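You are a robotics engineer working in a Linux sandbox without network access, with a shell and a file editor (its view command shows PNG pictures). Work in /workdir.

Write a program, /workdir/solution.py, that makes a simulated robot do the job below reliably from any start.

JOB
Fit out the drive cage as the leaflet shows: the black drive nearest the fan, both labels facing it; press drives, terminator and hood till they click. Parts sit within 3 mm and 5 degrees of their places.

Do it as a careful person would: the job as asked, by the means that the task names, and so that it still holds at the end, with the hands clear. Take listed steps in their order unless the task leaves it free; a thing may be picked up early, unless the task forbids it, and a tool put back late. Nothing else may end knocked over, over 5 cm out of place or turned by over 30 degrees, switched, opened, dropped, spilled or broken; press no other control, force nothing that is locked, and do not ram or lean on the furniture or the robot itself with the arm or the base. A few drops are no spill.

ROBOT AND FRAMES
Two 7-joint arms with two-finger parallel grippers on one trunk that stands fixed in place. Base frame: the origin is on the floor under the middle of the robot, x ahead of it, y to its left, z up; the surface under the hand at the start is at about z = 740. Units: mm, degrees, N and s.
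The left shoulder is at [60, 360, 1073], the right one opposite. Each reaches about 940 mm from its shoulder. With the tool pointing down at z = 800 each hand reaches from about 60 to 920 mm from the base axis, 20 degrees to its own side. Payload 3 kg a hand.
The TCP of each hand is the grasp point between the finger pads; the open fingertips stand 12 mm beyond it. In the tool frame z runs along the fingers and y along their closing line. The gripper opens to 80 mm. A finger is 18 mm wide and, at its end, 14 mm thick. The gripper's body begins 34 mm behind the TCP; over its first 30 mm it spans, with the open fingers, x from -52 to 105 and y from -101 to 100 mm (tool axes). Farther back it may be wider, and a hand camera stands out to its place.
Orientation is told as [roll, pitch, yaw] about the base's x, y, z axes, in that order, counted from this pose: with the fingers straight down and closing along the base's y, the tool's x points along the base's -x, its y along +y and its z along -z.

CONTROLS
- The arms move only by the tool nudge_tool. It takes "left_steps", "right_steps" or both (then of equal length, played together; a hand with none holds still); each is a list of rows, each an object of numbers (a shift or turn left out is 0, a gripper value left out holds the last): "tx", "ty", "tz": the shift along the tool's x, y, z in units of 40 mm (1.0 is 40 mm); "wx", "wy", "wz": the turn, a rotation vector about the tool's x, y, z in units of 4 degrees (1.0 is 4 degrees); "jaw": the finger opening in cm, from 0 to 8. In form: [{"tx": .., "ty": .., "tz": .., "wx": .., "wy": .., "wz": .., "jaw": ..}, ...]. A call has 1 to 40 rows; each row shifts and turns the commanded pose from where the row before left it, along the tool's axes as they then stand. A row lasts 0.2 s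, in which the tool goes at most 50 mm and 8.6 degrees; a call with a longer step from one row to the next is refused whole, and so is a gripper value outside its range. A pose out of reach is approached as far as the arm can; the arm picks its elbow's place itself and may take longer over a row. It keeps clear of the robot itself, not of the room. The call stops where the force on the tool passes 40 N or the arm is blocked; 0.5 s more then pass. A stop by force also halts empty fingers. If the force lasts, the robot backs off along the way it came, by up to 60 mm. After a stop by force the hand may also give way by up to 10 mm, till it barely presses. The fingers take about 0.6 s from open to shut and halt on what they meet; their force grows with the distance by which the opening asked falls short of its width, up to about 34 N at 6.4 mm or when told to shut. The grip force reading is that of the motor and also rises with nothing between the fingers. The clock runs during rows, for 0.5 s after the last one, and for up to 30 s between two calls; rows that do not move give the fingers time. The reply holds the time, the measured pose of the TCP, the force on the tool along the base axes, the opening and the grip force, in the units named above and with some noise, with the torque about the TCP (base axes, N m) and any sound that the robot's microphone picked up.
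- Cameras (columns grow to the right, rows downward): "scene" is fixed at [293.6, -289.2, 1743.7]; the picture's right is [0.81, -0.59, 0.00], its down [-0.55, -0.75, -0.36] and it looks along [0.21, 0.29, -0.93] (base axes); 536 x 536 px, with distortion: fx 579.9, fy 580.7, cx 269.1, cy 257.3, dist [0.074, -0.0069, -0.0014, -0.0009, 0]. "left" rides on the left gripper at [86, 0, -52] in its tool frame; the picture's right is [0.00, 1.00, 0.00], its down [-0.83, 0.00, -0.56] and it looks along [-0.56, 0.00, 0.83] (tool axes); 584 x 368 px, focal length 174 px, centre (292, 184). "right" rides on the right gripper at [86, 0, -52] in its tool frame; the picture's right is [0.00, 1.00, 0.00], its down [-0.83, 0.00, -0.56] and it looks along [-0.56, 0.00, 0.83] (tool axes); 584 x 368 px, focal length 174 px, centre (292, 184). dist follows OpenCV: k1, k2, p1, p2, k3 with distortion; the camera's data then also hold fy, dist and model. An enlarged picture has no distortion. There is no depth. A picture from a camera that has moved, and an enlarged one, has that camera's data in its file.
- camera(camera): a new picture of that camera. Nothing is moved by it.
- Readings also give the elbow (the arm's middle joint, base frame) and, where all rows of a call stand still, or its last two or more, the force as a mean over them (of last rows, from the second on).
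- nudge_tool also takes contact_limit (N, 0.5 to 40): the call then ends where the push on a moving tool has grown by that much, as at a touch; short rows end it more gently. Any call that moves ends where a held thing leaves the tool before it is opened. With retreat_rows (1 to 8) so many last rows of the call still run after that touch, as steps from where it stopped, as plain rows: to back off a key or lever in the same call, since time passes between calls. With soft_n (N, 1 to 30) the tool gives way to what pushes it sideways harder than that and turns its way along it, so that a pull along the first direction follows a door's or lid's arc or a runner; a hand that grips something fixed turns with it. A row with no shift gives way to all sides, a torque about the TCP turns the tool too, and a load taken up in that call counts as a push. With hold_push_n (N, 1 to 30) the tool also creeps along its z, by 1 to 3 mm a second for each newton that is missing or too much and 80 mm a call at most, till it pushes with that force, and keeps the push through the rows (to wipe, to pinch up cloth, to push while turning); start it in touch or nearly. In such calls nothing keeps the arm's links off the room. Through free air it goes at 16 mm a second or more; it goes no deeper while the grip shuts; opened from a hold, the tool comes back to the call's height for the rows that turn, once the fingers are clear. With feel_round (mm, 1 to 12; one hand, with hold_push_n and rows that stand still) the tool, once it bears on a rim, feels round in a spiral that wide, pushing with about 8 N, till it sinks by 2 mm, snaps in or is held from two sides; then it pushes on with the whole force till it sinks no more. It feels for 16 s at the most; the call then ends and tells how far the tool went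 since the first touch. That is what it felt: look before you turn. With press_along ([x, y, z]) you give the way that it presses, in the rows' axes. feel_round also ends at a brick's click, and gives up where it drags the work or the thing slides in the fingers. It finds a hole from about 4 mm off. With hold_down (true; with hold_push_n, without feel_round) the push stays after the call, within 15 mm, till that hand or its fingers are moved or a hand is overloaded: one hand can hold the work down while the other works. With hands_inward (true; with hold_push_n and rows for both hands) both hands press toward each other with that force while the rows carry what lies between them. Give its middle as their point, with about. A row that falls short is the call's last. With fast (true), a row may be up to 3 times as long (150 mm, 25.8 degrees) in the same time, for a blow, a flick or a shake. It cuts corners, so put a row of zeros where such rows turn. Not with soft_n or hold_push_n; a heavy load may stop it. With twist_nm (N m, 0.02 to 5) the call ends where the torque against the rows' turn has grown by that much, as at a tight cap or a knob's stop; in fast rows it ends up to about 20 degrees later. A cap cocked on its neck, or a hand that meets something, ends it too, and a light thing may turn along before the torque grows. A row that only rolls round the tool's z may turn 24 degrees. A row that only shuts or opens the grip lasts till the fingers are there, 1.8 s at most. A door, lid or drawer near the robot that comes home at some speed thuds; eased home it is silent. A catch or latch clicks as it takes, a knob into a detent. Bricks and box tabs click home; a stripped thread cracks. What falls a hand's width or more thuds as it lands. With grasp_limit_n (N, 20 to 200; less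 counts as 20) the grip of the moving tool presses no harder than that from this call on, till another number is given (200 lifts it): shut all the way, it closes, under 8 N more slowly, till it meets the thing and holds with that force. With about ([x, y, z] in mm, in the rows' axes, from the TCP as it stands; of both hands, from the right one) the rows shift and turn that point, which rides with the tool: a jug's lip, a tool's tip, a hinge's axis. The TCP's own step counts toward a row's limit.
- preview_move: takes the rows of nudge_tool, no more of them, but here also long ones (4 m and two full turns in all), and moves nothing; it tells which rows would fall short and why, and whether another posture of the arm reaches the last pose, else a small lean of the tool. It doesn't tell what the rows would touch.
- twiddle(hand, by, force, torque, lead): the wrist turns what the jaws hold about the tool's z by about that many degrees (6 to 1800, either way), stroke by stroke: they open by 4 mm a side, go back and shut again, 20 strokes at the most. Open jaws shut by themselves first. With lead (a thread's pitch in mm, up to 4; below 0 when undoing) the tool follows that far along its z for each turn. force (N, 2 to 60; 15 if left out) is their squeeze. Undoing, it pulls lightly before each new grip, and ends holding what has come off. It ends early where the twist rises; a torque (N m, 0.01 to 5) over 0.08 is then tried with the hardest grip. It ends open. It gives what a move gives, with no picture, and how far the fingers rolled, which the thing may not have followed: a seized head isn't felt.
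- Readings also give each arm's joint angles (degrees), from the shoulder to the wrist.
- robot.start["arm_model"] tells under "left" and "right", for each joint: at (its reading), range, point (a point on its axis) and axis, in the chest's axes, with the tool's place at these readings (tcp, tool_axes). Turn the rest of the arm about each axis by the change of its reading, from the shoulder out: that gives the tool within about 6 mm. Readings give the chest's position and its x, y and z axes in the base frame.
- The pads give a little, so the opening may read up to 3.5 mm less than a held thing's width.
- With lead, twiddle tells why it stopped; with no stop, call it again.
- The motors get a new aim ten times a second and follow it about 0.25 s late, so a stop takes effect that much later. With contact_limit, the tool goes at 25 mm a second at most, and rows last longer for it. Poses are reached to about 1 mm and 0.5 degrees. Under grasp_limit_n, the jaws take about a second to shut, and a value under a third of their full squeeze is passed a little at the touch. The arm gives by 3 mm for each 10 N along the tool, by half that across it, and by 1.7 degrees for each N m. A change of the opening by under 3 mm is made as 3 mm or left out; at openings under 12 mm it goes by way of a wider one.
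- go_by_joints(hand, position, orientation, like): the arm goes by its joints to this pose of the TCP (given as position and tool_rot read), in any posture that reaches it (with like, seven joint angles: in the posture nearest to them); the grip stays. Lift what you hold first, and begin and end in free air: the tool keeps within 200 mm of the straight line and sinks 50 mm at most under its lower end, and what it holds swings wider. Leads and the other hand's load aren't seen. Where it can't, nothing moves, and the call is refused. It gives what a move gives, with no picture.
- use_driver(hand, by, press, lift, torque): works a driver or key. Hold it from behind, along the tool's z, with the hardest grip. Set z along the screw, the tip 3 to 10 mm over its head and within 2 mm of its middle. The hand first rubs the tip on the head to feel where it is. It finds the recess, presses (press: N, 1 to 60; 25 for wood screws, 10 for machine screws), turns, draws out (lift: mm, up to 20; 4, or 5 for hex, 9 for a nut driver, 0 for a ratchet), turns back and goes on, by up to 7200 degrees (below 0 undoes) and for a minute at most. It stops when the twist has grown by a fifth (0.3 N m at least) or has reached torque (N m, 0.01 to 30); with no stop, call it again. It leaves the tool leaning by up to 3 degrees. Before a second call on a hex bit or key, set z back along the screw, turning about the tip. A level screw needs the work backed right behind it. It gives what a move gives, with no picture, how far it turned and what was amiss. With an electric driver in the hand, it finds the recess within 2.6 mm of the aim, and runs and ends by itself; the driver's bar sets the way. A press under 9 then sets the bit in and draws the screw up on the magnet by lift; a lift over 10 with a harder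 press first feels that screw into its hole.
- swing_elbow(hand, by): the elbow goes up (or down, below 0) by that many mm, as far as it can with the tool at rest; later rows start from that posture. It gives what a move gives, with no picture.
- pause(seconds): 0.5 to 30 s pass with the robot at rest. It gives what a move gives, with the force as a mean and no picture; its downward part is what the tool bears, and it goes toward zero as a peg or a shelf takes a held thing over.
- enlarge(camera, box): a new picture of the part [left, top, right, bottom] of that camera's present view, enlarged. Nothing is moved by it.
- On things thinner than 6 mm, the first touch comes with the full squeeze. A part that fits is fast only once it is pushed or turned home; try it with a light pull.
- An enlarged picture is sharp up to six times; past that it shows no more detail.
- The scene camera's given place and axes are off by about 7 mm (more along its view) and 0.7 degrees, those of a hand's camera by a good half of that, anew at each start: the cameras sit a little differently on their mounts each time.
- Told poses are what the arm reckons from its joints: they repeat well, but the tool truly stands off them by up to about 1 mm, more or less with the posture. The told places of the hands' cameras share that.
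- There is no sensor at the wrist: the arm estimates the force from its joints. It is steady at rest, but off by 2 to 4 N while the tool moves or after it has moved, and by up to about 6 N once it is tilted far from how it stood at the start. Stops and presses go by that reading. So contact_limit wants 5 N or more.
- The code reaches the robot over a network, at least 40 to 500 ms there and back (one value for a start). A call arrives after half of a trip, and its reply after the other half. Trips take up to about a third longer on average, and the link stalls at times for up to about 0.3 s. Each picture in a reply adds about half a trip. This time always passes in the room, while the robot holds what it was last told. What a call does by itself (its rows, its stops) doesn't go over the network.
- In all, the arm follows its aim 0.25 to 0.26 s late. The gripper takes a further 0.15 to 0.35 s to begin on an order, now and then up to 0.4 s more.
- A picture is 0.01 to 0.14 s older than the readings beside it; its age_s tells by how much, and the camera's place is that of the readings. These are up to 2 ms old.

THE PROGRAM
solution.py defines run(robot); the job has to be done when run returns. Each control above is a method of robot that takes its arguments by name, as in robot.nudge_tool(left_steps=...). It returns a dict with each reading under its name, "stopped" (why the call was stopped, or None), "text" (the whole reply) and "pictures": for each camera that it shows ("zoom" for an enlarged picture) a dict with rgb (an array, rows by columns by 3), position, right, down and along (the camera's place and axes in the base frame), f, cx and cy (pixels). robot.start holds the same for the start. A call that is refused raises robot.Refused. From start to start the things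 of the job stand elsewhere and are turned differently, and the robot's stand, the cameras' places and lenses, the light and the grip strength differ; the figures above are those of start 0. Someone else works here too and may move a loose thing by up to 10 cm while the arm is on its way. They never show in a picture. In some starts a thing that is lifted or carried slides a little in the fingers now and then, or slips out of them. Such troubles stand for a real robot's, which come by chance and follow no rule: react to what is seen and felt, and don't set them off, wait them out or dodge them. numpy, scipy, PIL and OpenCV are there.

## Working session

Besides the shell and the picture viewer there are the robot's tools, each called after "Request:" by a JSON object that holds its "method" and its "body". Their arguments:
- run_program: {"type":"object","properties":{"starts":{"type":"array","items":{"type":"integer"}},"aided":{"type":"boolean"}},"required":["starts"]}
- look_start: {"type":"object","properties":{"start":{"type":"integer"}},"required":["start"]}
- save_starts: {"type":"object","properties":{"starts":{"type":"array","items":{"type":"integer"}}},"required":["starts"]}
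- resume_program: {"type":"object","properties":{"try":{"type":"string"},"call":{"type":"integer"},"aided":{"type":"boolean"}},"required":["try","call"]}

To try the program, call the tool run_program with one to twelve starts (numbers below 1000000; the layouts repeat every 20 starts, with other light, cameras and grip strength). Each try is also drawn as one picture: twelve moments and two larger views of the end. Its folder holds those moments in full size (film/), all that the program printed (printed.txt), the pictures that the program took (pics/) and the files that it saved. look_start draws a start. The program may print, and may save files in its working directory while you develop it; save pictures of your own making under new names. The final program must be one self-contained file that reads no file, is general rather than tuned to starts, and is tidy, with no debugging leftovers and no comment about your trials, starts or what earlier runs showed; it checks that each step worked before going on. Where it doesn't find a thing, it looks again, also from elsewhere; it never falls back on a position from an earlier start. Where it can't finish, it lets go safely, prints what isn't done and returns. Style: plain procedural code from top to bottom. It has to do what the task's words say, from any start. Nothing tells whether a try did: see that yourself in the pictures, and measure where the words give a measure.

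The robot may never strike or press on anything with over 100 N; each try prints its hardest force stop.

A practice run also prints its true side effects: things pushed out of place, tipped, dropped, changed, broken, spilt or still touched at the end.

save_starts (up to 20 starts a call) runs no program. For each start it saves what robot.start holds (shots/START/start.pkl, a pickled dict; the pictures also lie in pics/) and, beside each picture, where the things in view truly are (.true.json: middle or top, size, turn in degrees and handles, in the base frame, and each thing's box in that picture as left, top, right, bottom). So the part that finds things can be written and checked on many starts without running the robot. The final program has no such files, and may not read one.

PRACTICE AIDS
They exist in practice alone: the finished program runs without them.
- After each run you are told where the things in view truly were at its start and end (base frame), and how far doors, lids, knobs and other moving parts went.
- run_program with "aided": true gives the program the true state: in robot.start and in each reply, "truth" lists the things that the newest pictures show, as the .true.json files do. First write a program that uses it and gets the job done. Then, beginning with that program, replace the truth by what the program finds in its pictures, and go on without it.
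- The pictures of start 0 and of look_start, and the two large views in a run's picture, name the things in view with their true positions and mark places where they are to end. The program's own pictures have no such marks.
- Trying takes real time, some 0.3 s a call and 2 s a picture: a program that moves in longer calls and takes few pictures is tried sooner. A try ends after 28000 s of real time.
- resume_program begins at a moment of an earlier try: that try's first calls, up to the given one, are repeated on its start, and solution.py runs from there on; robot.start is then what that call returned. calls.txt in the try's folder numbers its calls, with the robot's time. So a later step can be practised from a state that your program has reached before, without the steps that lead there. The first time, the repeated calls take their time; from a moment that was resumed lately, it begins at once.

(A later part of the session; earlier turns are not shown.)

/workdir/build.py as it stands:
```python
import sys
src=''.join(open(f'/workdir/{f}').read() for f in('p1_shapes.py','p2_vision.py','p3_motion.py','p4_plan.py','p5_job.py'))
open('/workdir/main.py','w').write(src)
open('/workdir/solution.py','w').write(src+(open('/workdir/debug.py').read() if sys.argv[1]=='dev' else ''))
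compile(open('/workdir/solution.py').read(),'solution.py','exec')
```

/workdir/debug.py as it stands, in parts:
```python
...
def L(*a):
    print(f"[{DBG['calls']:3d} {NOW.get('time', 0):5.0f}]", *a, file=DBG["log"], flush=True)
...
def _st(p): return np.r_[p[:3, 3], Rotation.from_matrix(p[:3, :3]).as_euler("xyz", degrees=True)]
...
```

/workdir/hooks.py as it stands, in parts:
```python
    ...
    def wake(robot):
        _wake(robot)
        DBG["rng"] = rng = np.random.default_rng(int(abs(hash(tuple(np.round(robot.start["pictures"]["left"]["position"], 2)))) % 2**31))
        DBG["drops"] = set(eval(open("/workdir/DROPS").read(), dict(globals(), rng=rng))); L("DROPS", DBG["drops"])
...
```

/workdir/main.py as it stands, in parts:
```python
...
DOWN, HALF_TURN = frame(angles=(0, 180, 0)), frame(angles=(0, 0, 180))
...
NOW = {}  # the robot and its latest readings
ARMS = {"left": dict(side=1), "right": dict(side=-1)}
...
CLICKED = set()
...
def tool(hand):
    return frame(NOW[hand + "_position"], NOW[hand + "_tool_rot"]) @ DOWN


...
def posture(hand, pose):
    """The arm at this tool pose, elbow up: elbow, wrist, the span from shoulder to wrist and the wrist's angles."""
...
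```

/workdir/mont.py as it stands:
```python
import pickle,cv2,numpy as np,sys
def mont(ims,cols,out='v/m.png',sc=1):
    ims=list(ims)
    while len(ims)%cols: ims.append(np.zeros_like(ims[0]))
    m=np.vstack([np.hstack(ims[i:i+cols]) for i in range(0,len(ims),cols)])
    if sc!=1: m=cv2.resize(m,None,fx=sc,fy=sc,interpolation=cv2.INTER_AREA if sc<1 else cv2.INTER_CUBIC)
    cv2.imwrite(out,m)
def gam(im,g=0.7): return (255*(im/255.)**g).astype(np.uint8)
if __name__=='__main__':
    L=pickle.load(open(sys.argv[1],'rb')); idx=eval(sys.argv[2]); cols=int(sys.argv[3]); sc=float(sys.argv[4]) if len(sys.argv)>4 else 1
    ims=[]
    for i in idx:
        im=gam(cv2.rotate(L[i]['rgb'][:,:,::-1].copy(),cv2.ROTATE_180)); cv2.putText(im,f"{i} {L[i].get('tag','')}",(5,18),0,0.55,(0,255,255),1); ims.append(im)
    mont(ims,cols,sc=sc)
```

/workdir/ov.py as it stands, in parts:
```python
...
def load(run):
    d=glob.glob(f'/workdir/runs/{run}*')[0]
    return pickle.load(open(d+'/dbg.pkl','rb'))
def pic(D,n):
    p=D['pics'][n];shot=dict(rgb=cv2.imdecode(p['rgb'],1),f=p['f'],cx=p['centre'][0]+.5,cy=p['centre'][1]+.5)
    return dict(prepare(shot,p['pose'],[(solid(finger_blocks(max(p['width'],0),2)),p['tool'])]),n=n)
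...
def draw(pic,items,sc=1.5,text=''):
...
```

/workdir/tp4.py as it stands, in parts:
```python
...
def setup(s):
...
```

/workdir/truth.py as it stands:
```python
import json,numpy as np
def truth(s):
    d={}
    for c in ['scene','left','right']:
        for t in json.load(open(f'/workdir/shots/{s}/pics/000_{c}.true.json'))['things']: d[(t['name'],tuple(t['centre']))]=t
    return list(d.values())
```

```bash
cd /workdir && cat >> hooks.py <<'E'
import builtins, warnings
warnings.filterwarnings("ignore", message="Gimbal")
def print(*a):
    L("PRINT", *a)
    if not str(a[0]).startswith("Trouble"): builtins.print(*a)
E
python3 lg.py 023_start4[12] 0.3 | cut -c1-700
```

```text
## 023_start41 [469  1112] end real 1132 clicks 0
 <discover cage@2> cal[0.15,0.16,0.28,0.19,0.17,0.11] <discover drive holder@20> <seek terminator@25> found:err [1.1 0.47 0.47] tilt 1/0 at [ 641. -415. 771.] zrow [ 0.01 -0.02 1. ] #11:take:hood=0.23 <seek hood@34> found:err [ 0.66 0.1 -0.06] tilt 6/6 at [ 558. -288. 775.] zrow [0.07 0.08 0.99] <discover cage@42> cal[0.1,0.27,0.55,0.07,0.11,0.19] <discover rail holder@61>
[66] rail 1: L DROP *thud !76[ the rail 1 slipped out of the fingers]
[76] rail 1: <seek rail 1@76> found:err [-0.57 -1.14 0.37] tilt 6/6 at [706. 266. 845.] zrow [0.01 0.11 0.99] L sink -0.1 ok
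[109] rail 2: L DROP *thud !122[ the rail 2 slipped out of the fingers]
[122] rail 2: <seek rail 2@122> found:err [-0.45 -1.19 0.31] tilt 9/10 at [683. 15. 819.] zrow [-0.16 0. 0.99] {c5.7 w4 sk[-3,0,-0] [10,3] 'rail holder'} !155[ the rail 2 does not come free]
[155] rail 3: L DROP *thud !170[ the rail 3 slipped out of the fingers]
[170] rail 3: <seek rail 3@170> found:err [ 45.14 345.96 130.39] tilt 33/0 at [740. 458. 953.] zrow [-0.51 -0.21 0.83] {c4.6 w4 sk[-0,-0,-0] [31,10] 'rail holder'} #50:chec:rail=0.11 #52:chec:rail=0.16 !199[ the fingers missed the rail 3]
[199] rail 4: R DROP *thud !219[ the rail 4 slipped out of the fingers]
[219] rail 4: <seek rail 4@219> found:err [-0.38 -0.09 -0.82] tilt 56/56 at [650. 117. 821.] zrow [-0.01 -0.83 0.56] {c9.5 w4 sk[-0,0,-0] [61,5] 'cage'} R sink -0.5 ok
[263] rail 2: <seek rail 2@263> found:err [-0.12 -0.35 0.25] tilt 16/16 at [686. 29. 813.] zrow [0.21 0.18 0.96] {c9.8 w33 sk[-0,0,-6] [30,41] 'rail holder'} !294[ the rail 2 does not come free]
[294] rail 2: <seek rail 2@294> found:err [-0.06 -0.62 -0.13] tilt 12/12 at [668. 28. 812.] zrow [ 0.2 -0. 0.98] {c6.8 w33 sk[0,-0,0] [9,21] 'rail holder'} !317[ the left arm did not arrive (out of reach)]
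[317] rail 3: <seek rail 3@317> !318[ the left arm did not arrive (out of reach)]
[318] rail 3: <seek rail 3@318> !363[ the rail 3 was not found]
[363] rail 2: <seek rail 2@363> found:err [-0.1 -0.23 -0.48] tilt 12/12 at [668. 29. 812.] zrow [ 0.21 -0. 0.98] {c6.7 w33 sk[0,0,0] [11,23] 'rail holder'} !383[ the left arm did not arrive (out of reach)]
[383] rail 2: <seek rail 2@383> !384[ the left arm did not arrive (out of reach)]
[384] rail 3: <seek rail 3@384> !410[ the rail 3 was not found]
[410] rail 3: <seek rail 3@410> !446[ the rail 3 was not found]
[446] rail 2: <seek rail 2@446> found:err [-0.1 -0.57 0. ] tilt 12/12 at [668. 29. 812.] zrow [ 0.21 -0. 0.98] {c7.0 w30 sk[-0,-0,0] [14,26] 'rail holder'} !465[ the left arm did not arrive (out of reach)]
[465] rail 2: <seek rail 2@465> !466[ the left arm did not arrive (out of reach)]
## 023_start42 [369  1010] end real 1201 clicks 0
 <discover cage@2> cal[0.15,0.13,0.2,0.12,0.09,0.15] <discover drive holder@20> #11:take:hood=0.28 <seek hood@28> found:err [ 0.67 -0.61 -0.44] tilt 1/0 at [ 537. -334. 777.] zrow [0. 0.01 1. ] <discover cage@38> cal[0.13,0.27,0.37,0.31,0.44,0.3] <discover rail holder@57>
[62] rail 1: L DROP *thud !75[ the rail 1 slipped out of the fingers]
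[75] rail 1: <seek rail 1@75> found:err [-0.55 1.29 0.25] tilt 13/13 at [727. 93. 822.] zrow [ 0.23 -0. 0.97] L sink 0.1 ok
[136] rail 2: L DROP *thud !147[ the rail 2 slipped out of the fingers]
[147] rail 2: <seek rail 2@147> found:err [-0.05 0.89 0.3 ] tilt 0/0 at [708. 167. 823.] zrow [-0. 0. 1.] L sink -0.4 ok
[187] rail 3: R DROP *thud !199[ the rail 3 slipped out of the fingers]
[199] rail 3: <seek rail 3@199> found:err [ 1.16 -0.7 0.83] tilt 23/23 at [701. -96. 829.] zrow [ 0.37 -0.11 0.92] {c9.5 w4 sk[11,0,0] [30,15] 'rail holder'} R sink -0.1 R sink -0.3 ok
[261] rail 4: R DROP *thud !272[ the rail 4 slipped out of the fingers]
[272] rail 4: <seek rail 4@272> found:err [ 0.73 -0.67 -0.27] tilt 83/83 at [ 736. -177. 758.] zrow [ 0.99 -0. 0.12] {c9.5 w33 sk[-1,-0,0] [0,7] None} !300[ the fingers missed the rail 4]
[300] rail 4: <seek rail 4@300> found:err [ 0.79 -0.33 0.31] tilt 93/93 at [ 704. -222. 749.] zrow [ 0.99 0.13 -0.05] !315[ no arm can bring the rail 4 to its place]
[315] rail 4: <seek rail 4@315> found:err [ 0.79 -0.25 0.3 ] tilt 93/93 at [ 704. -222. 749.] zrow [ 0.99 0.12 -0.05] !325[ no arm can bring the rail 4 to its place]
[325] rail 4: <seek rail 4@325> found:err [ 0.77 -0.38 0.16] tilt 93/93 at [ 704. -222. 749.] zrow [ 0.99 0.13 -0.05] !335[ no arm can bring the rail 4 to its place]
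[335] rail 4: <seek rail 4@335> found:err [ 0.97 -0.32 0.37] tilt 93/93 at [ 704. -222. 749.] zrow [ 0.99 0.13 -0.05] !346[ no arm can bring the rail 4 to its place]
[346] rail 4: <seek rail 4@346> found:err [ 0.66 -0.37 0.31] tilt 93/93 at [ 704. -222. 749.] zrow [ 0.99 0.13 -0.05] !357[ no arm can bring the rail 4 to its place]
[357] rail 4: <seek rail 4@357> found:err [ 0.87 -0.32 0.09] tilt 93/93 at [ 704. -222. 749.] zrow [ 0.99 0.12 -0.05] !367[ no arm can bring the rail 4 to its place]
```

```bash
cd /workdir && f(){ awk -F'[][ ]+' -v a=$2 -v b=$3 '$2>=a && $2<=b' runs/$1/log.txt | grep -v "fit#.*\(ranked\|base_st\)\|ranked\|inspect" | sed 's/array//g; s/  */ /g' | cut -c1-${4:-300}; }; f 023_start41 143 155; echo; f 023_start41 280 294; echo; f 023_start41 306 318; echo; f 023_start42 288 300; grep -n "^31[2-8]\b" runs/023_start41/calls.txt | cut -c1-200; declare -f f > f.sh
```

```text
[143 294] fit#45 check_part rail pic51 f=638 share=0.73 d= [-0.59 0.72 0. -0.08 0.01 0.27]
[143 294] fit#46 check_part rail pic51 f=638 share=0.77 d= [-0.35 0.64 0.47 -0.16 0.13 0.34]
[151 310] nudge left 20 15 F [-1.8, 2.9, -13.6] w 2.6 z 901.2 TOUCH 
[155 316] TROUBLE in pick the rail 2 does not come free
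[155 316] TROUBLE in install the rail 2 does not come free
[155 316] install =========== rail 3
[155 316] next_leg -> ('', 'left', 'cost', 1.6, 'w', 4, 'skew', ([-0., -0., -0.]), 'lean', [15, 15], 'to', 'cage', ([ 51.1, -25. , 20. , 0. , 0. , 180. ]), 'tool on part', ([ -2. , 0. , 142.92, 0. , -15. , -90. ]))

[280 625] fit#74 check_part rail pic82 f=625 share=0.64 d= [ 0.07 -0.07 0.01 0.02 0. 0.24]
[280 625] fit#75 check_part rail pic82 f=625 share=0.64 d= [-0.13 0.8 0.76 0.43 0.23 -0.15]
[284 638] fit#76 check_part rail pic83 f=278 share=0.49 d= [-0.64 0.39 0.01 -0.01 -0.01 0.03]
[284 638] fit#77 check_part rail pic83 f=278 share=0.52 d= [-0.54 0.81 1.04 -0. 0.11 -0.56]
[290 649] nudge left 20 15 F [-1.9, 3.1, -3.8] w 33.0 z 837.5 TOUCH 
[294 654] TROUBLE in pick the rail 2 does not come free
[294 654] TROUBLE in install the rail 2 does not come free
[294 654] install =========== rail 2
[294 654] seek rail 2

[309 693] seek -> err [-0.06 -0.62 -0.13] tilt 12/12 at [668. 28. 812.] zrow [ 0.2 -0. 0.98]
[309 693] next_leg -> ('', 'left', 'cost', 6.8, 'w', 33, 'skew', ([ 0., -0., 0.]), 'lean', [9, 21], 'to', 'rail holder', ([-78.3, 38.1, 9.6, 0. , 0. , 180. ]), 'tool on part', ([ 6.98, 0. , 114. , 0. , -21.04, 180. ]))
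[312 705] fit#78 check_part rail pic90 f=868 share=0.60 d= [-0.11 0.16 0.01 0.02 -0. 0.11]
[312 705] fit#79 check_part rail pic90 f=868 share=0.60 d= [-0.11 0.32 0.46 -0.01 -0.01 0.14]
[316 716] fit#80 check_part rail pic91 f=411 share=0.45 d= [-0.3 -0.23 0.05 0.03 -0. -0.2 ]
[316 716] fit#81 check_part rail pic91 f=411 share=0.51 d= [-0.28 0.08 0.82 0.11 -0.05 0.17]
[317 717] TROUBLE in pick the left arm did not arrive (out of reach)
[317 717] TROUBLE in install the left arm did not arrive (out of reach)
[317 717] install =========== rail 3
[317 717] seek rail 3
[318 719] TROUBLE in seek the left arm did not arrive (out of reach)
[318 719] TROUBLE in install the left arm did not arrive (out of reach)
[318 719] install =========== rail 3
[318 719] seek rail 3

[288 660] fit#88 check_part rail pic82 f=429 share=0.74 d= [ 0.33 0.51 0.01 -0. 0. 0.09]
[288 660] fit#89 check_part rail pic82 f=429 share=0.75 d= [ 0.07 0.43 1.98 -1.68 0.83 0.34]
[291 670] fit#90 check_part rail pic83 f=306 share=0.82 d= [ 0.49 0.06 0.05 0. 0. -0.06]
[291 670] fit#91 check_part rail pic83 f=306 share=0.81 d= [-0.18 0.06 0.94 -0.38 0.06 0. ]
[300 684] TROUBLE in pick the fingers missed the rail 4
[300 684] TROUBLE in install the fingers missed the rail 4
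[300 684] install =========== rail 4
[300 684] seek rail 4
312:312 704.8 s enlarge
313:313 705.8 s nudge_tool
314:314 714.5 s nudge_tool
315:315 715.7 s nudge_tool
316:316 715.9 s enlarge
317:317 717.4 s nudge_tool
318:318 719.4 s nudge_tool
```

```bash
cd /workdir && python3 lg.py 023_start4[06] 0.3 | cut -c1-420 | grep -v "<discover"
```

```text
## 023_start40 [1137  2548] end real 2365 clicks 0
[50] rail 1: L DROP !63[ the rail 1 slipped out of the fingers]
[63] rail 1: <seek rail 1@63> found:err [ 44.84 405.76 -3.67] tilt 97/0 at [640. 622. 819.] zrow [-0.13 0.98 -0.12] {c17.7 w4 sk[19,0,-10] [40,58] 'rail holder'} #29:chec:rail=0.09 #30:chec:rail=0.15 #31:chec:rail=0.12 #32:chec:rail=0.20 !97[ the fingers missed the rail 1]
[97] rail 2: L DROP *thud !111[ the rail 2 slipped out of the fingers]
[111] rail 2: <seek rail 2@111> found:err [ 46.97 379.23 109.51] tilt 80/2 at [643. 544. 933.] zrow [0.96 0.21 0.17] {c10.0 w33 sk[0,-0,0] [29,53] 'rail holder'} #36:chec:rail=0.00 #37:chec:rail=0.02 #38:chec:rail=0.01 #39:chec:rail=0.01 !145[ the fingers missed the rail 2]
[145] rail 3: !150[ the rail 3 is not where it was]
[150] rail 3: <seek rail 3@150> found:err [0.49 0.52 0.5 ] tilt 1/2 at [596. 166. 824.] zrow [-0.02 -0. 1. ] !182[ the fingers missed the rail 3]
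[182] rail 4: !189[ the rail 4 is not where it was]
[189] rail 4: <seek rail 4@189> found:err [-0.18 0.58 0.43] tilt 0/0 at [598. 113. 823.] zrow [0. 0. 1.] R DROP *thud, thud !222[ the rail 4 slipped out of the fingers]
[222] rail 1: <seek rail 1@222> !297[ the rail 1 was not found]
[297] rail 1: <seek rail 1@297> !366[ the rail 1 was not found]
[366] rail 2: <seek rail 2@366> !441[ the rail 2 was not found]
[441] rail 2: <seek rail 2@441> !513[ the rail 2 was not found]
[513] rail 3: <seek rail 3@513> found:err [-0.01 0.31 0.1 ] tilt 0/0 at [574. 100. 823.] zrow [-0. 0. 1.] L DROP *thud !542[ the rail 3 slipped out of the fingers]
[542] rail 3: <seek rail 3@542> found:err [-0.01 0.05 0.36] tilt 90/90 at [490. 7. 744.] zrow [-1. -0.01 0. ] {c17.3 w33 sk[0,0,0] [25,65] 'rail holder'} L #65:base:rail holder=0.00 #69:base:rail holder=0.00 #73:base:rail holder=0.00 #77:base:rail holder=0.00 #81:base:rail holder=0.00 #85:base:rail holder=0.00 !595[ the rail 3 could not be lined up] <put_back left@595> sink -0.9p
[606] rail 4: <seek rail 4@606> found:err [-0.99 0.99 -0.5 ] tilt 90/90 at [ 563. -211. 743.] zrow [-1. 0.01 0. ] !622[ no arm can bring the rail 4 to its place]
[622] rail 4: <seek rail 4@622> found:err [-1.01 0.92 -0.43] tilt 90/90 at [ 563. -211. 744.] zrow [-1. 0.01 0. ] {c23.5 w30 sk[0,0,0] [46,45] None} !!645[stopped in row 18 (left hand): the held thing left the tool; the commanded pose is now the measured one ] !645[ the rail 4 slipped out of the fingers]
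[645] rail 1: <seek rail 1@645> !721[ the rail 1 was not found]
[721] rail 1: <seek rail 1@721> found:err [-0.25 0.78 0.34] tilt 11/11 at [608. 146. 822.] zrow [0.2 0. 0.98] !803[ the fingers missed the rail 1]
[803] rail 2: <seek rail 2@803> !875[ the rail 2 was not found]
[875] rail 2: <seek rail 2@875> !950[ the rail 2 was not found]
[950] rail 3: <seek rail 3@950> found:err [0.01 0.55 0.2 ] tilt 90/90 at [490. 8. 744.] zrow [-1. -0.01 0. ] {c18.2 w33 sk[0,0,0] [28,62] 'rail holder'} L #107:base:rail holder=0.00 #111:base:rail holder=0.00 #115:base:rail holder=0.00 #119:base:rail holder=0.00 #123:base:rail holder=0.00 #127:base:rail holder=0.00 !987[ the rail 3 could not be lined up] <put_back left@987> sink -0.1p
[1003] rail 3: <seek rail 3@1003> found:err [-0.05 0.91 0.41] tilt 90/90 at [490. 7. 744.] zrow [-1. -0. 0.] {c17.8 w33 sk[6,0,-9] [29,61] 'rail holder'} L #141:base:rail holder=0.00 #145:base:rail holder=0.00 #149:base:rail holder=0.00 #153:base:rail holder=0.00 #157:base:rail holder=0.00 #161:base:rail holder=0.00 !1051[ the rail 3 could not be lined up] <put_back left@1051> sink -0.4p
[1067] rail 4: <seek rail 4@1067> found:err [-1. 0.58 -0.37] tilt 90/90 at [ 571. -213. 744.] zrow [-1. 0.01 0. ] !1079[ no arm can bring the rail 4 to its place]
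[1079] rail 4: <seek rail 4@1079> found:err [-1. 0.49 0.01] tilt 90/90 at [ 571. -214. 744.] zrow [-1. 0.01 0. ] !1087[ no arm can bring the rail 4 to its place]
[1087] rail 1: <seek rail 1@1087> found:err [-0.05 0.9 -0.01] tilt 9/9 at [608. 149. 823.] zrow [0.15 0. 0.99] !1108[ the fingers missed the rail 1]
[1108] rail 1: <seek rail 1@1108> found:err [0.06 0.46 0.43] tilt 6/7 at [608. 151. 823.] zrow [0.11 0. 0.99] !1134[ the fingers missed the rail 1]
## 023_start46 [756  1766] end real 1904 clicks 0
[46] rail 1: L DROP *thud !57[ the rail 1 slipped out of the fingers]
[57] rail 1: <seek rail 1@57> found:err [-0.03 -0.08 1.69] tilt 90/90 at [681. 99. 746.] zrow [-1. 0. -0.] {c4.4 w33 sk[0,0,0] [0,0] None} L sink 0.6p <seek rail 1@99> found:err [-0.13 0.54 1.23] tilt 90/90 at [605. 458. 745.] zrow [-1. 0.01 -0. ] {c12.6 w33 sk[0,-0,0] [33,57] 'rail holder'} L sink 35.9 sink 36.0 sink 36.2 sink 36.4 sink 36.5 sink 36.5 !176[ the rail 1 does not go home] <put_back left@176> sink -0.1p
[187] rail 2: L DROP !201[ the rail 2 slipped out of the fingers]
[201] rail 2: <seek rail 2@201> !225[ the rail 2 was not found]
[225] rail 3: L DROP *thud !237[ the rail 3 slipped out of the fingers]
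[237] rail 3: <seek rail 3@237> found:err [0.73 0.62 0.73] tilt 90/90 at [ 529. -207. 789.] zrow [ 1. -0.03 0. ] !253[ no arm can bring the rail 3 to its place]
[253] rail 4: L DROP *thud !268[ the rail 4 slipped out of the fingers]
[268] rail 4: <seek rail 4@268> found:err [0.03 0.1 1.35] tilt 0/0 at [566. 162. 824.] zrow [-0. 0. 1.] L sink 0.9 ok
[310] rail 1: <seek rail 1@310> found:err [0.78 0.03 1.66] tilt 90/90 at [604. 458. 746.] zrow [-1. 0. -0.] {c12.3 w33 sk[0,0,0] [46,44] 'rail holder'} L sink 1.7 L sink 0.1 ok
[367] rail 2: <seek rail 2@367> found:err [ 75.14 464.47 145.73] tilt 123/0 at [611. 465. 979.] zrow [ 0.49 -0.69 -0.54] {c9.3 w33 sk[0,-0,0] [57,6] None} #129:chec:rail=0.02 #130:chec:rail=0.05 #131:chec:rail=0.04 #132:chec:rail=0.04 !401[ the fingers missed the rail 2]
[401] rail 2: <seek rail 2@401> !457[ the rail 2 was not found]
[457] rail 3: <seek rail 3@457> found:err [ 0.64 0.68 -2.94] tilt 91/90 at [ 529. -207. 785.] zrow [-1. 0.01 -0.02] !474[ no arm can bring the rail 3 to its place]
[474] rail 3: <seek rail 3@474> found:err [0.67 0.8 1. ] tilt 90/90 at [ 529. -207. 789.] zrow [ 1. -0.01 0. ] !482[ no arm can bring the rail 3 to its place]
[482] rail 2: <seek rail 2@482> !555[ the rail 2 was not found]
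[555] rail 2: <seek rail 2@555> !616[ the rail 2 was not found]
[616] rail 3: <seek rail 3@616> found:err [0.46 0.95 0.25] tilt 90/90 at [ 528. -207. 788.] zrow [ 1. -0.02 0. ] !631[ no arm can bring the rail 3 to its place]
[631] rail 3: <seek rail 3@631> found:err [0.8 0.86 1.12] tilt 90/90 at [ 529. -207. 789.] zrow [ 1. -0.02 -0. ] !639[ no arm can bring the rail 3 to its place]
[639] rail 2: <seek rail 2@639> !708[ the rail 2 was not found]
[708] rail 2: <seek rail 2@708> !753[ the rail 2 was not found]
```

```bash
cd /workdir && cat ov.py; . ./f.sh; awk -F'[][ ]+' '$2>=63 && $2<=90' runs/023_start40/log.txt | grep "ranked\|inspect" | sed 's/  */ /g' | cut -c1-330
```

```text
"""ov.py run fit-indices cols [scale]: overlay of logged fits"""
import pickle,sys,glob
from main import *
from mont import mont,gam
def load(run):
    d=glob.glob(f'/workdir/runs/{run}*')[0]
    return pickle.load(open(d+'/dbg.pkl','rb'))
def pic(D,n):
    p=D['pics'][n];shot=dict(rgb=cv2.imdecode(p['rgb'],1),f=p['f'],cx=p['centre'][0]+.5,cy=p['centre'][1]+.5)
    return dict(prepare(shot,p['pose'],[(solid(finger_blocks(max(p['width'],0),2)),p['tool'])]),n=n)
def scene(F): return [(SHAPES[n],p) for n,p in F['scene']]
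def draw(pic,items,sc=1.5,text=''):
    im=cv2.resize(gam(pic['rgb'][:,:,::-1].copy()),None,fx=sc,fy=sc,interpolation=cv2.INTER_CUBIC)
    for shape,pose,scn in items:
        pts,px,n,step,w=edges_in(pic,shape,pose,scn)
        if not len(px): continue
        pl,st=matches(pic,px,n,step,5);ok=(st*np.exp(-.5*(pl/1.2)**2)).max(1)
        for p,o,ww in zip(px,ok,w):
            q=((p+.5)*sc-.5)
            cv2.circle(im,(int(q[0]*16),int(q[1]*16)),int(5+12*ww),(0,255,0) if o>.4 else (255,0,255),-1,cv2.LINE_AA,4)
    im=cv2.rotate(im,cv2.ROTATE_180);cv2.putText(im,text,(5,18),0,0.55,(0,255,255),1);return im
if __name__=='__main__':
    D=load(sys.argv[1]);ims=[];sc=float(sys.argv[4]) if len(sys.argv)>4 else 1.5
    for g in eval(sys.argv[2]):
        if isinstance(g,str): ims.append(draw(pic(D,int(g)),[],sc,'pic'+g));continue
        Fs=[D['fits'][i] for i in np.atleast_1d(g)]
        for n in Fs[0]['pics']:
            ims.append(draw(pic(D,n),[(SHAPES[F['name']],F['pose'],scene(F)) for F in Fs if F['name']!='set'],sc,f"{g} pic{n} "+' '.join(f"{F['name']} {F['share']:.2f}" for F in Fs)))
    mont(ims,int(sys.argv[3]))
[ 65 108] ranked -> (11, [(0.27, 'err [ 10.45 -72.83 -3.65] tilt 6/3 at [587.'), (0.19, 'err [ 4.37 -70.41 -1.07] tilt 5/3 at [581.'), (0.17, 'err [ 47.45 -82.29 -0.37] tilt 8/3 at [624.'), (0.15, 'err [ 146.18 -164.31 -5.29] tilt 5/0 at [7')])
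[ 69 117] ranked -> (20, [(0.65, 'err [-18.35 202.86 66.24] tilt 115/0 at [57'), (0.54, 'err [ -3.71 269.36 28.98] tilt 100/0 at [59'), (0.52, 'err [2.7 1.55 2.57] tilt 4/3 at [580. 103. '), (0.5, 'err [-21.23 223.07 56.32] tilt 65/0 at [574')])
[ 76 140] ranked -> (3, [(0.14, 'err [ 28. 362.74 129.04] tilt 143/0 at [62'), (0.09, 'err [122.55 293.16 96.56] tilt 62/0 at [718'), (0.01, 'err [-19.22 202.54 65.47] tilt 115/0 at [57')])
[ 76 140] ranked -> (4, [(0.16, 'err [ 28. 362.88 128.97] tilt 143/0 at [62'), (0.14, 'err [ 28.81 361.96 128.14] tilt 145/0 at [62'), (0.11, 'err [ 28.03 363.14 129.43] tilt 40/0 at [623'), (0.09, 'err [ 28.41 362.92 129.46] tilt 40/0 at [623')])
[ 76 140] inspect -> False
[ 82 157] ranked -> (3, [(0.46, 'err [ 44.55 405.18 -2.7 ] tilt 81/0 at [640'), (0.43, 'err [ 41.96 415.06 33.35] tilt 81/0 at [637'), (0.03, 'err [ -6.63 271.52 29.33] tilt 102/0 at [58')])
[ 82 157] ranked -> (4, [(0.48, 'err [ 44.84 405.76 -3.67] tilt 97/0 at [640'), (0.48, 'err [ 44.41 405.43 -3.21] tilt 82/0 at [639'), (0.46, 'err [ 44.56 405.36 -3. ] tilt 81/0 at [640'), (0.43, 'err [ 45.03 405.45 -3.03] tilt 97/0 at [640')])
[ 82 157] inspect -> True
```

```bash
cd /workdir && cat > sp.py <<'E'
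"""sp.py run call_from call_to cols scale: pictures taken between two calls (by log order)"""
from ov import *
import re
D=load(sys.argv[1]);a,b=int(sys.argv[2]),int(sys.argv[3])
d=glob.glob(f'/workdir/runs/{sys.argv[1]}*')[0]
C=[l.split() for l in open(d+'/calls.txt')];C=[int(c[0]) for c in C if c[-1] in('camera','enlarge')]
N=[i+1 for i,c in enumerate(C) if a<c<=b];print(N)
ims=[draw(pic(D,n),[],float(sys.argv[5]),f'pic{n} call{C[n-1]}') for n in N]
mont(ims,int(sys.argv[4]))
E
python3 sp.py 023_start40 63 83 3 .9
```

```text
[25, 26, 27, 28, 29, 30, 31, 32, 33]
```

View /workdir/v/m.png

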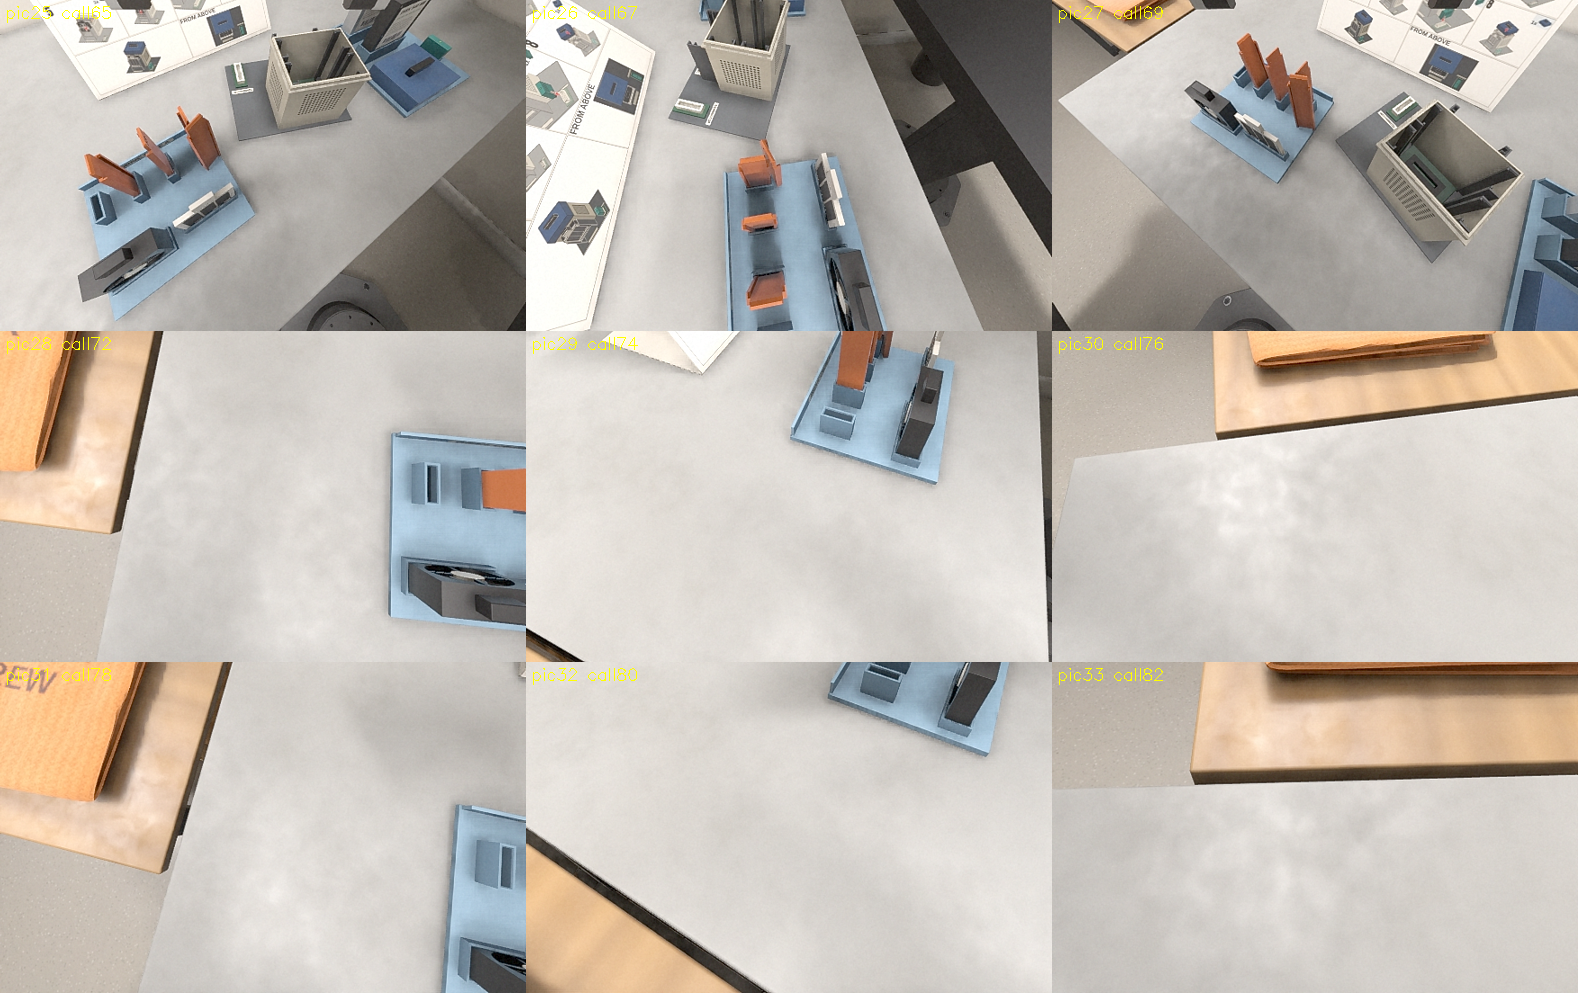

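```bash
cd /workdir && . ./f.sh; f 023_start46 120 150 260 | grep -v "base_st" | head -40; f 023_start46 330 346 260; cat > st.py <<'E'
from tp4 import *
import glob,re
np.set_printoptions(precision=1,suppress=True,linewidth=200)
def state(run,call):
    d=glob.glob(f'/workdir/runs/{run}*')[0];setup(int(d.split('start')[1])%20)
    S=pickle.load(open(f'{d}/state_{call}.pkl','rb'))
    for k in('ARMS','WORLD','BASE','HINTS'): globals()[k].clear();globals()[k].update(S[k])
    NOW.update(S['keep'])
E
ls runs/023_start40/state_* runs/023_start42/state_* runs/023_start46/state_* | sed 's/.*state_//; s/.pkl//' | tr '\n' ' '
```

```text
[121 257] pick -> ('left', 'w', 32.3, 'F', [-0.5, 0.1, -3.7], ([-11.5 , 0. , 99.84, 0. , -56.97, 0. ]), 'sag', 1, [-19, 46, 8, 88, -1, 78, 11])
[123 265] fit#43 measure rail pic41 f=174 share=0.91 d= [-0.91 0.31 0.03 0.18 0.21 -0.08]
[123 265] fit#44 measure rail pic41 f=174 share=0.91 d= [-0.92 0.29 0.05 0.18 0.2 -0.18]
[123 265] fit#45 measure rail pic41 f=174 share=0.90 d= [-0.92 0.3 0.05 0.18 0.2 -0.17]
[123 265] measure -> err [0.1 0.24 1.3 ] tilt 0/0 at [ 595. 316. 1000.] zrow [ 0. -0. 1.]
[127 272] fit#47 measure rail pic42 f=174 share=0.88 d= [-1.23 0.16 0.37 0.12 0.12 -0.01]
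[127 272] fit#48 measure rail pic42 f=174 share=0.88 d= [-1.26 0.15 0.43 0.12 0.08 -0.03]
[127 272] fit#49 measure rail pic42 f=174 share=0.88 d= [-1.26 0.16 0.43 0.12 0.07 -0.01]
[127 272] measure -> err [0.35 0.38 1.9 ] tilt 0/0 at [593. 315. 954.] zrow [-0. -0. 1.]
[131 274] fit#51 measure rail pic43 f=174 share=0.86 d= [-0.79 0.23 0.22 0.16 0.04 -0.02]
[131 274] fit#52 measure rail pic43 f=174 share=0.86 d= [-0.81 0.21 0.26 0.17 0.01 -0.1 ]
[131 274] fit#53 measure rail pic43 f=174 share=0.86 d= [-0.81 0.21 0.26 0.17 0.01 -0.11]
[131 274] measure -> err [-0.36 -0.11 2.13] tilt 0/0 at [588. 317. 953.] zrow [-0. -0. 1.]
[133 276] align -> (([ -0.16, 0.34, 130.54, -0.11, 0.2 , -0.11]), 'sag', 1, [-26, 17, 14, 118, 49, 78, -135])
[134 282] nudge left 39 7 F [1.4, -0.9, -4.5] w 32.3 z 885.1 TOUCH 
[135 283] nudge left 20 8 F [0.5, -0.4, -4.8] w 32.3 z 885.1 TOUCH 
[136 284] nudge left 20 11 F [0.1, -0.5, -4.9] w 32.3 z 885.1 TOUCH 
[136 284] sink -> 35.9
[138 291] fit#55 measure rail pic44 f=174 share=0.86 d= [-1.29 0.21 0.34 0.14 0.02 -0.22]
[138 291] fit#56 measure rail pic44 f=174 share=0.86 d= [-1.37 0.11 0.5 0.15 -0.06 -0.76]
[138 291] fit#57 measure rail pic44 f=174 share=0.85 d= [-1.37 0.11 0.5 0.15 -0.06 -0.77]
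[138 291] measure -> err [-0.34 -0.12 1.67] tilt 0/0 at [587. 317. 952.] zrow [-0. -0. 1.]
[141 293] align -> (([ -0.37, 0.34, 130.98, -0.23, 0.17, -0.26]), 'sag', 1, [-29, 17, 17, 117, 48, 78, -135])
[142 300] nudge left 40 7 F [2.4, 1.1, -4.5] w 32.3 z 885.1 TOUCH 
[143 301] nudge left 20 8 F [2.5, 0.1, -4.0] w 32.3 z 885.1 TOUCH 
[144 302] nudge left 20 11 F [1.4, 0.1, -3.3] w 32.3 z 885.1 TOUCH 
[144 302] sink -> 36.0
[146 309] fit#59 measure rail pic45 f=174 share=0.85 d= [-1.2 0.14 0.82 0.44 -0.28 -0.13]
[146 309] fit#60 measure rail pic45 f=174 share=0.84 d= [-1.27 0.08 1. 0.45 -0.41 -0.46]
[146 309] fit#61 measure rail pic45 f=174 share=0.84 d= [-1.27 0.07 1.01 0.45 -0.42 -0.48]
[146 309] measure -> err [-0.26 -0.09 2.29] tilt 1/1 at [588. 318. 954.] zrow [-0.01 -0.01 1. ]
[149 311] align -> (([ 0.06, 0.65, 131.42, -0.5 , 0.46, -0.17]), 'sag', 1, [-29, 17, 17, 117, 48, 78, -135])
[150 317] nudge left 40 7 F [1.8, 2.1, -4.2] w 32.3 z 884.9 TOUCH 
[333 728] pick -> ('left', 'w', 32.3, 'F', [-0.9, 0.2, -3.5], ([-10.99, 0. , 92.27, 0. , -44.37, 0. ]), 'sag', 0, [-12, 56, -1, 73, 7, 97, 7])
[335 736] fit#107 measure rail pic83 f=174 share=0.71 d= [-0.86 0.18 -1. -0.24 0.16 1.06]
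[335 736] fit#108 measure rail pic83 f=174 share=0.76 d= [-0.53 1.24 -0.82 -0.24 0.13 7.35]
[335 736] fit#109 measure rail pic83 f=174 share=0.75 d= [-0.41 1.38 -0.69 -0.25 0.09 8.19]
[335 736] measure -> err [-0.06 -0.68 0.77] tilt 0/1 at [ 596. 317. 1002.] zrow [0. 0. 1.]
[339 743] fit#111 measure rail pic84 f=174 share=0.79 d= [-1.1 0.14 0.08 -0.2 0.5 0.04]
[339 743] fit#112 measure rail pic84 f=174 share=0.77 d= [-1.31 0.22 0.01 -0.18 0.4 0.63]
[339 743] fit#113 measure rail pic84 f=174 share=0.77 d= [-1.33 0.26 -0.02 -0.18 0.39 0.91]
[339 743] measure -> err [-0.06 -0.44 2.02] tilt 1/1 at [594. 316. 955.] zrow [0.01 0. 1. ]
[341 745] align -> (([ 0.13, 0.26, 130.91, 0.02, -0.06, 0.14]), 'sag', 0, [-15, 14, 6, 118, 42, 71, -132])
[342 753] nudge left 40 7 F [1.0, -0.5, -5.0] w 32.3 z 844.0 TOUCH 
[342 753] sink -> 1.7
[342 753] insert -> [ 0.06 0.45 1.73 0.02 -0.16 0.04]
[345 757] next_leg -> ('', 'left', 'cost', 0.0, 'w', 4, 'skew', ([0., 0., 0.]), 'lean', [0, 0], 'to', 'cage', ([ 51.1, -25. , 20. , 0. , 0. , 180. ]), 'tool on part', ([ -2., 0., 141., 0., -0., 90.]))
1003 1021 1067 1079 1087 1097 1108 111 1121 131 145 150 166 182 189 206 222 297 366 441 50 513 526 542 566 606 622 63 630 645 721 789 803 82 875 950 959 97 110 136 147 161 187 199 212 237 261 272 286 300 315 325 335 346 357 62 75 108 187 201 225 237 253 268 284 310 320 345 367 388 401 457 46 474 482 555 57 616 631 639 708 71 
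```

```bash
cd /workdir && grep "base_st" runs/023_start46/log.txt | sed -n '3,9p' | sed 's/  */ /g'; python3 ov.py 023_start46 "[[43,46],[47,50],[51,54],[107,110]]" 2 1.3
```

```text
[127 272] fit#50 base_stands rail holder pic42 f=174 share=0.61 d= [ 0.95 -3.17 -0.14 0. 0.05 1.59]
[131 274] fit#54 base_stands rail holder pic43 f=174 share=0.56 d= [-0.97 -0.59 -0.06 0. 0.04 0.42]
[138 291] fit#58 base_stands rail holder pic44 f=174 share=0.58 d= [ 0.2 0.22 0.04 -0.03 -0.02 -0.1 ]
[146 309] fit#62 base_stands rail holder pic45 f=174 share=0.60 d= [-0.01 0.23 0.02 -0.05 -0. 0. ]
[154 327] fit#66 base_stands rail holder pic46 f=174 share=0.59 d= [ 0.86 -0.02 -0.22 -0.01 0.03 -0.15]
[161 343] fit#70 base_stands rail holder pic47 f=174 share=0.59 d= [ 0.55 0.15 -0.22 -0.01 0.03 -0.12]
[169 361] fit#74 base_stands rail holder pic48 f=174 share=0.63 d= [ 0.77 0.07 -0.35 0. 0.07 -0.03]
```

View /workdir/v/m.png

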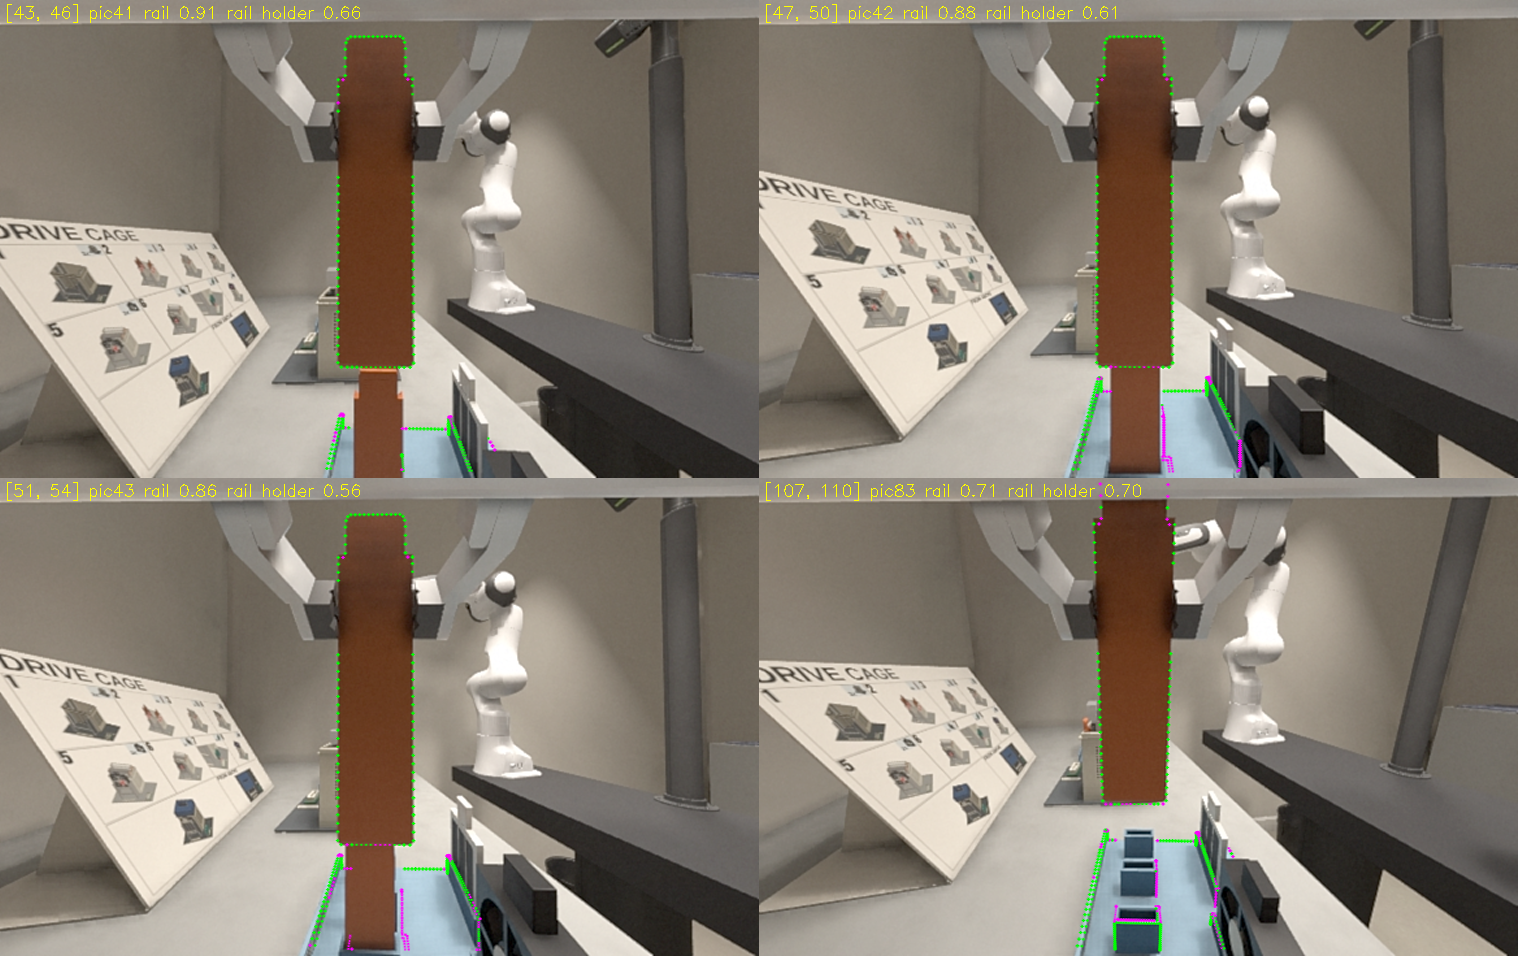

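```bash
cd /workdir && cat >> hooks.py <<'E'
def restore(path):
    wake(robot); S = pickle.load(open(path, "rb"))
    for k in ("WORLD", "BASE", "HINTS"): globals()[k].update(S[k])
    CLICKED.update(S["CLICKED"]); NOW.update(S["keep"])
    for h in ARMS: ARMS[h].update({k: v for k, v in S["ARMS"][h].items() if k != "aim"})
_glide = glide
def glide(hand, poses, jaw=None):
    try: _glide(hand, poses, jaw)
    except Trouble as e:
        if "arrive" in str(e): L("GLIDE", hand, "want", _st(poses[-1] @ DOWN), "is", _st(tool(hand) @ DOWN), NOW[hand + "_joint angles"], NOW[hand + "_force"], posture(hand, poses[-1])[2:], NOW["text"][:300])
        raise
E
cat > RESUME <<'E'
s=robot.start
print({k:s[k] for k in s if k.startswith('left')}); print(s['text'][:500])
E
python3 build.py dev
```

```text
(no output)
```

Request:
{"method": "resume_program", "body": {"try": "023_start41", "call": 317}}

```text
start 41: the program crashed; ended at 717 s after 0 calls; force stops 0; side effects: cage rail is still touched; picture: runs/024_start41/film.png
truly, at the start (base frame, mm): drive cage middle [674.0, -81.0, 812.0], turned -91.0 degrees; guide rail middle [714.0, 266.0, 823.0], turned 83.0 degrees; guide rail middle [708.0, 215.0, 823.0], turned 83.0 degrees; guide rail middle [701.0, 163.0, 823.0], turned -97.0 degrees; guide rail middle [695.0, 112.0, 823.0], turned -97.0 degrees; fan cassette middle [623.0, 251.0, 801.0], turned -97.0 degrees; dust filter middle [611.0, 148.0, 801.0], turned -97.0 degrees; silver disk drive middle [742.0, -290.0, 828.0], turned -79.0 degrees; black disk drive middle [683.0, -302.0, 828.0], turned -79.0 degrees; terminator middle [640.0, -415.0, 771.0], turned -79.0 degrees; cage hood middle [557.0, -288.0, 775.0], turned -79.0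 degrees; rail holder middle [667.0, 194.0, 762.0], turned -97.0 degrees; drive holder middle [665.0, -336.0, 765.0], turned -79.0 degrees
truly, at the end (base frame, mm): drive cage middle [674.0, -80.0, 812.0], turned -91.0 degrees; guide rail middle [733.0, -4.0, 833.0], turned 89.0 degrees; guide rail middle [683.0, 21.0, 812.0], turned 89.0 degrees; guide rail middle [668.0, 30.0, 812.0], turned -89.0 degrees; guide rail middle [732.0, -106.0, 833.0], turned -91.0 degrees; fan cassette middle [623.0, 251.0, 801.0], turned -97.0 degrees; dust filter middle [611.0, 148.0, 801.0], turned -97.0 degrees; silver disk drive middle [742.0, -290.0, 828.0], turned -79.0 degrees; black disk drive middle [683.0, -302.0, 828.0], turned -79.0 degrees; terminator middle [640.0, -415.0, 771.0], turned -79.0 degrees; cage hood middle [557.0, -288.0, 775.0], turned -79.0 degrees; rail holder middle [667.0, 194.0, 762.0], turned -97.0 degrees; drive cage leaflet middle [1023.0, 20.0, 873.0], turned -81.0 degrees; drive holder middle [665.0, -336.0, 765.0], turned -79.0 degrees
Traceback (most recent call last):
  File "solution.py", line 1515, in run
    globals()["robot"] = robot; exec(open("/workdir/RESUME").read(), globals())
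                                ~~~~^^^^^^^^^^^^^^^^^^^^^^^^^^^^^^^^^^^^^^^^^^^
  File "<string>", line 2, in <module>
  File "<string>", line 60, in print
  File "solution.py", line 1468, in L
    print(f"[{DBG['calls']:3d} {NOW.get('time', 0):5.0f}]", *a, file=DBG["log"], flush=True)
    ~~~~~^^^^^^^^^^^^^^^^^^^^^^^^^^^^^^^^^^^^^^^^^^^^^^^^^^^^^^^^^^^^^^^^^^^^^^^^^^^^^^^^^^^
TypeError: print() got an unexpected keyword argument 'file'

During handling of the above exception, another exception occurred:

Traceback (most recent call last):
  File "solution.py", line 1519, in run
    L(traceback.format_exc()); print(traceback.format_exc()[-400:])
    ~^^^^^^^^^^^^^^^^^^^^^^^^
  File "solution.py", line 1468, in L
    print(f"[{DBG['calls']:3d} {NOW.get('time', 0):5.0f}]", *a, file=DBG["log"], flush=True)
    ~~~~~^^^^^^^^^^^^^^^^^^^^^^^^^^^^^^^^^^^^^^^^^^^^^^^^^^^^^^^^^^^^^^^^^^^^^^^^^^^^^^^^^^^
TypeError: print() got an unexpected keyword argument 'file'

During handling of the above exception, another exception occurred:

Traceback (most recent call last):
  File "solution.py", line 1523, in run
    L("end real", round(time.time() - DBG["t0"]), "clicks", NOW.get("clicks"))
    ~^^^^^^^^^^^^^^^^^^^^^^^^^^^^^^^^^^^^^^^^^^^^^^^^^^^^^^^^^^^^^^^^^^^^^^^^^
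  File "solution.py", line 1468, in L
    print(f"[{DBG['calls']:3d} {NOW.get('time', 0):5.0f}]", *a, file=DBG["log"], flush=True)
    ~~~~~^^^^^^^^^^^^^^^^^^^^^^^^^^^^^^^^^^^^^^^^^^^^^^^^^^^^^^^^^^^^^^^^^^^^^^^^^^^^^^^^^^^
TypeError: print() got an unexpected keyword argument 'file'
```

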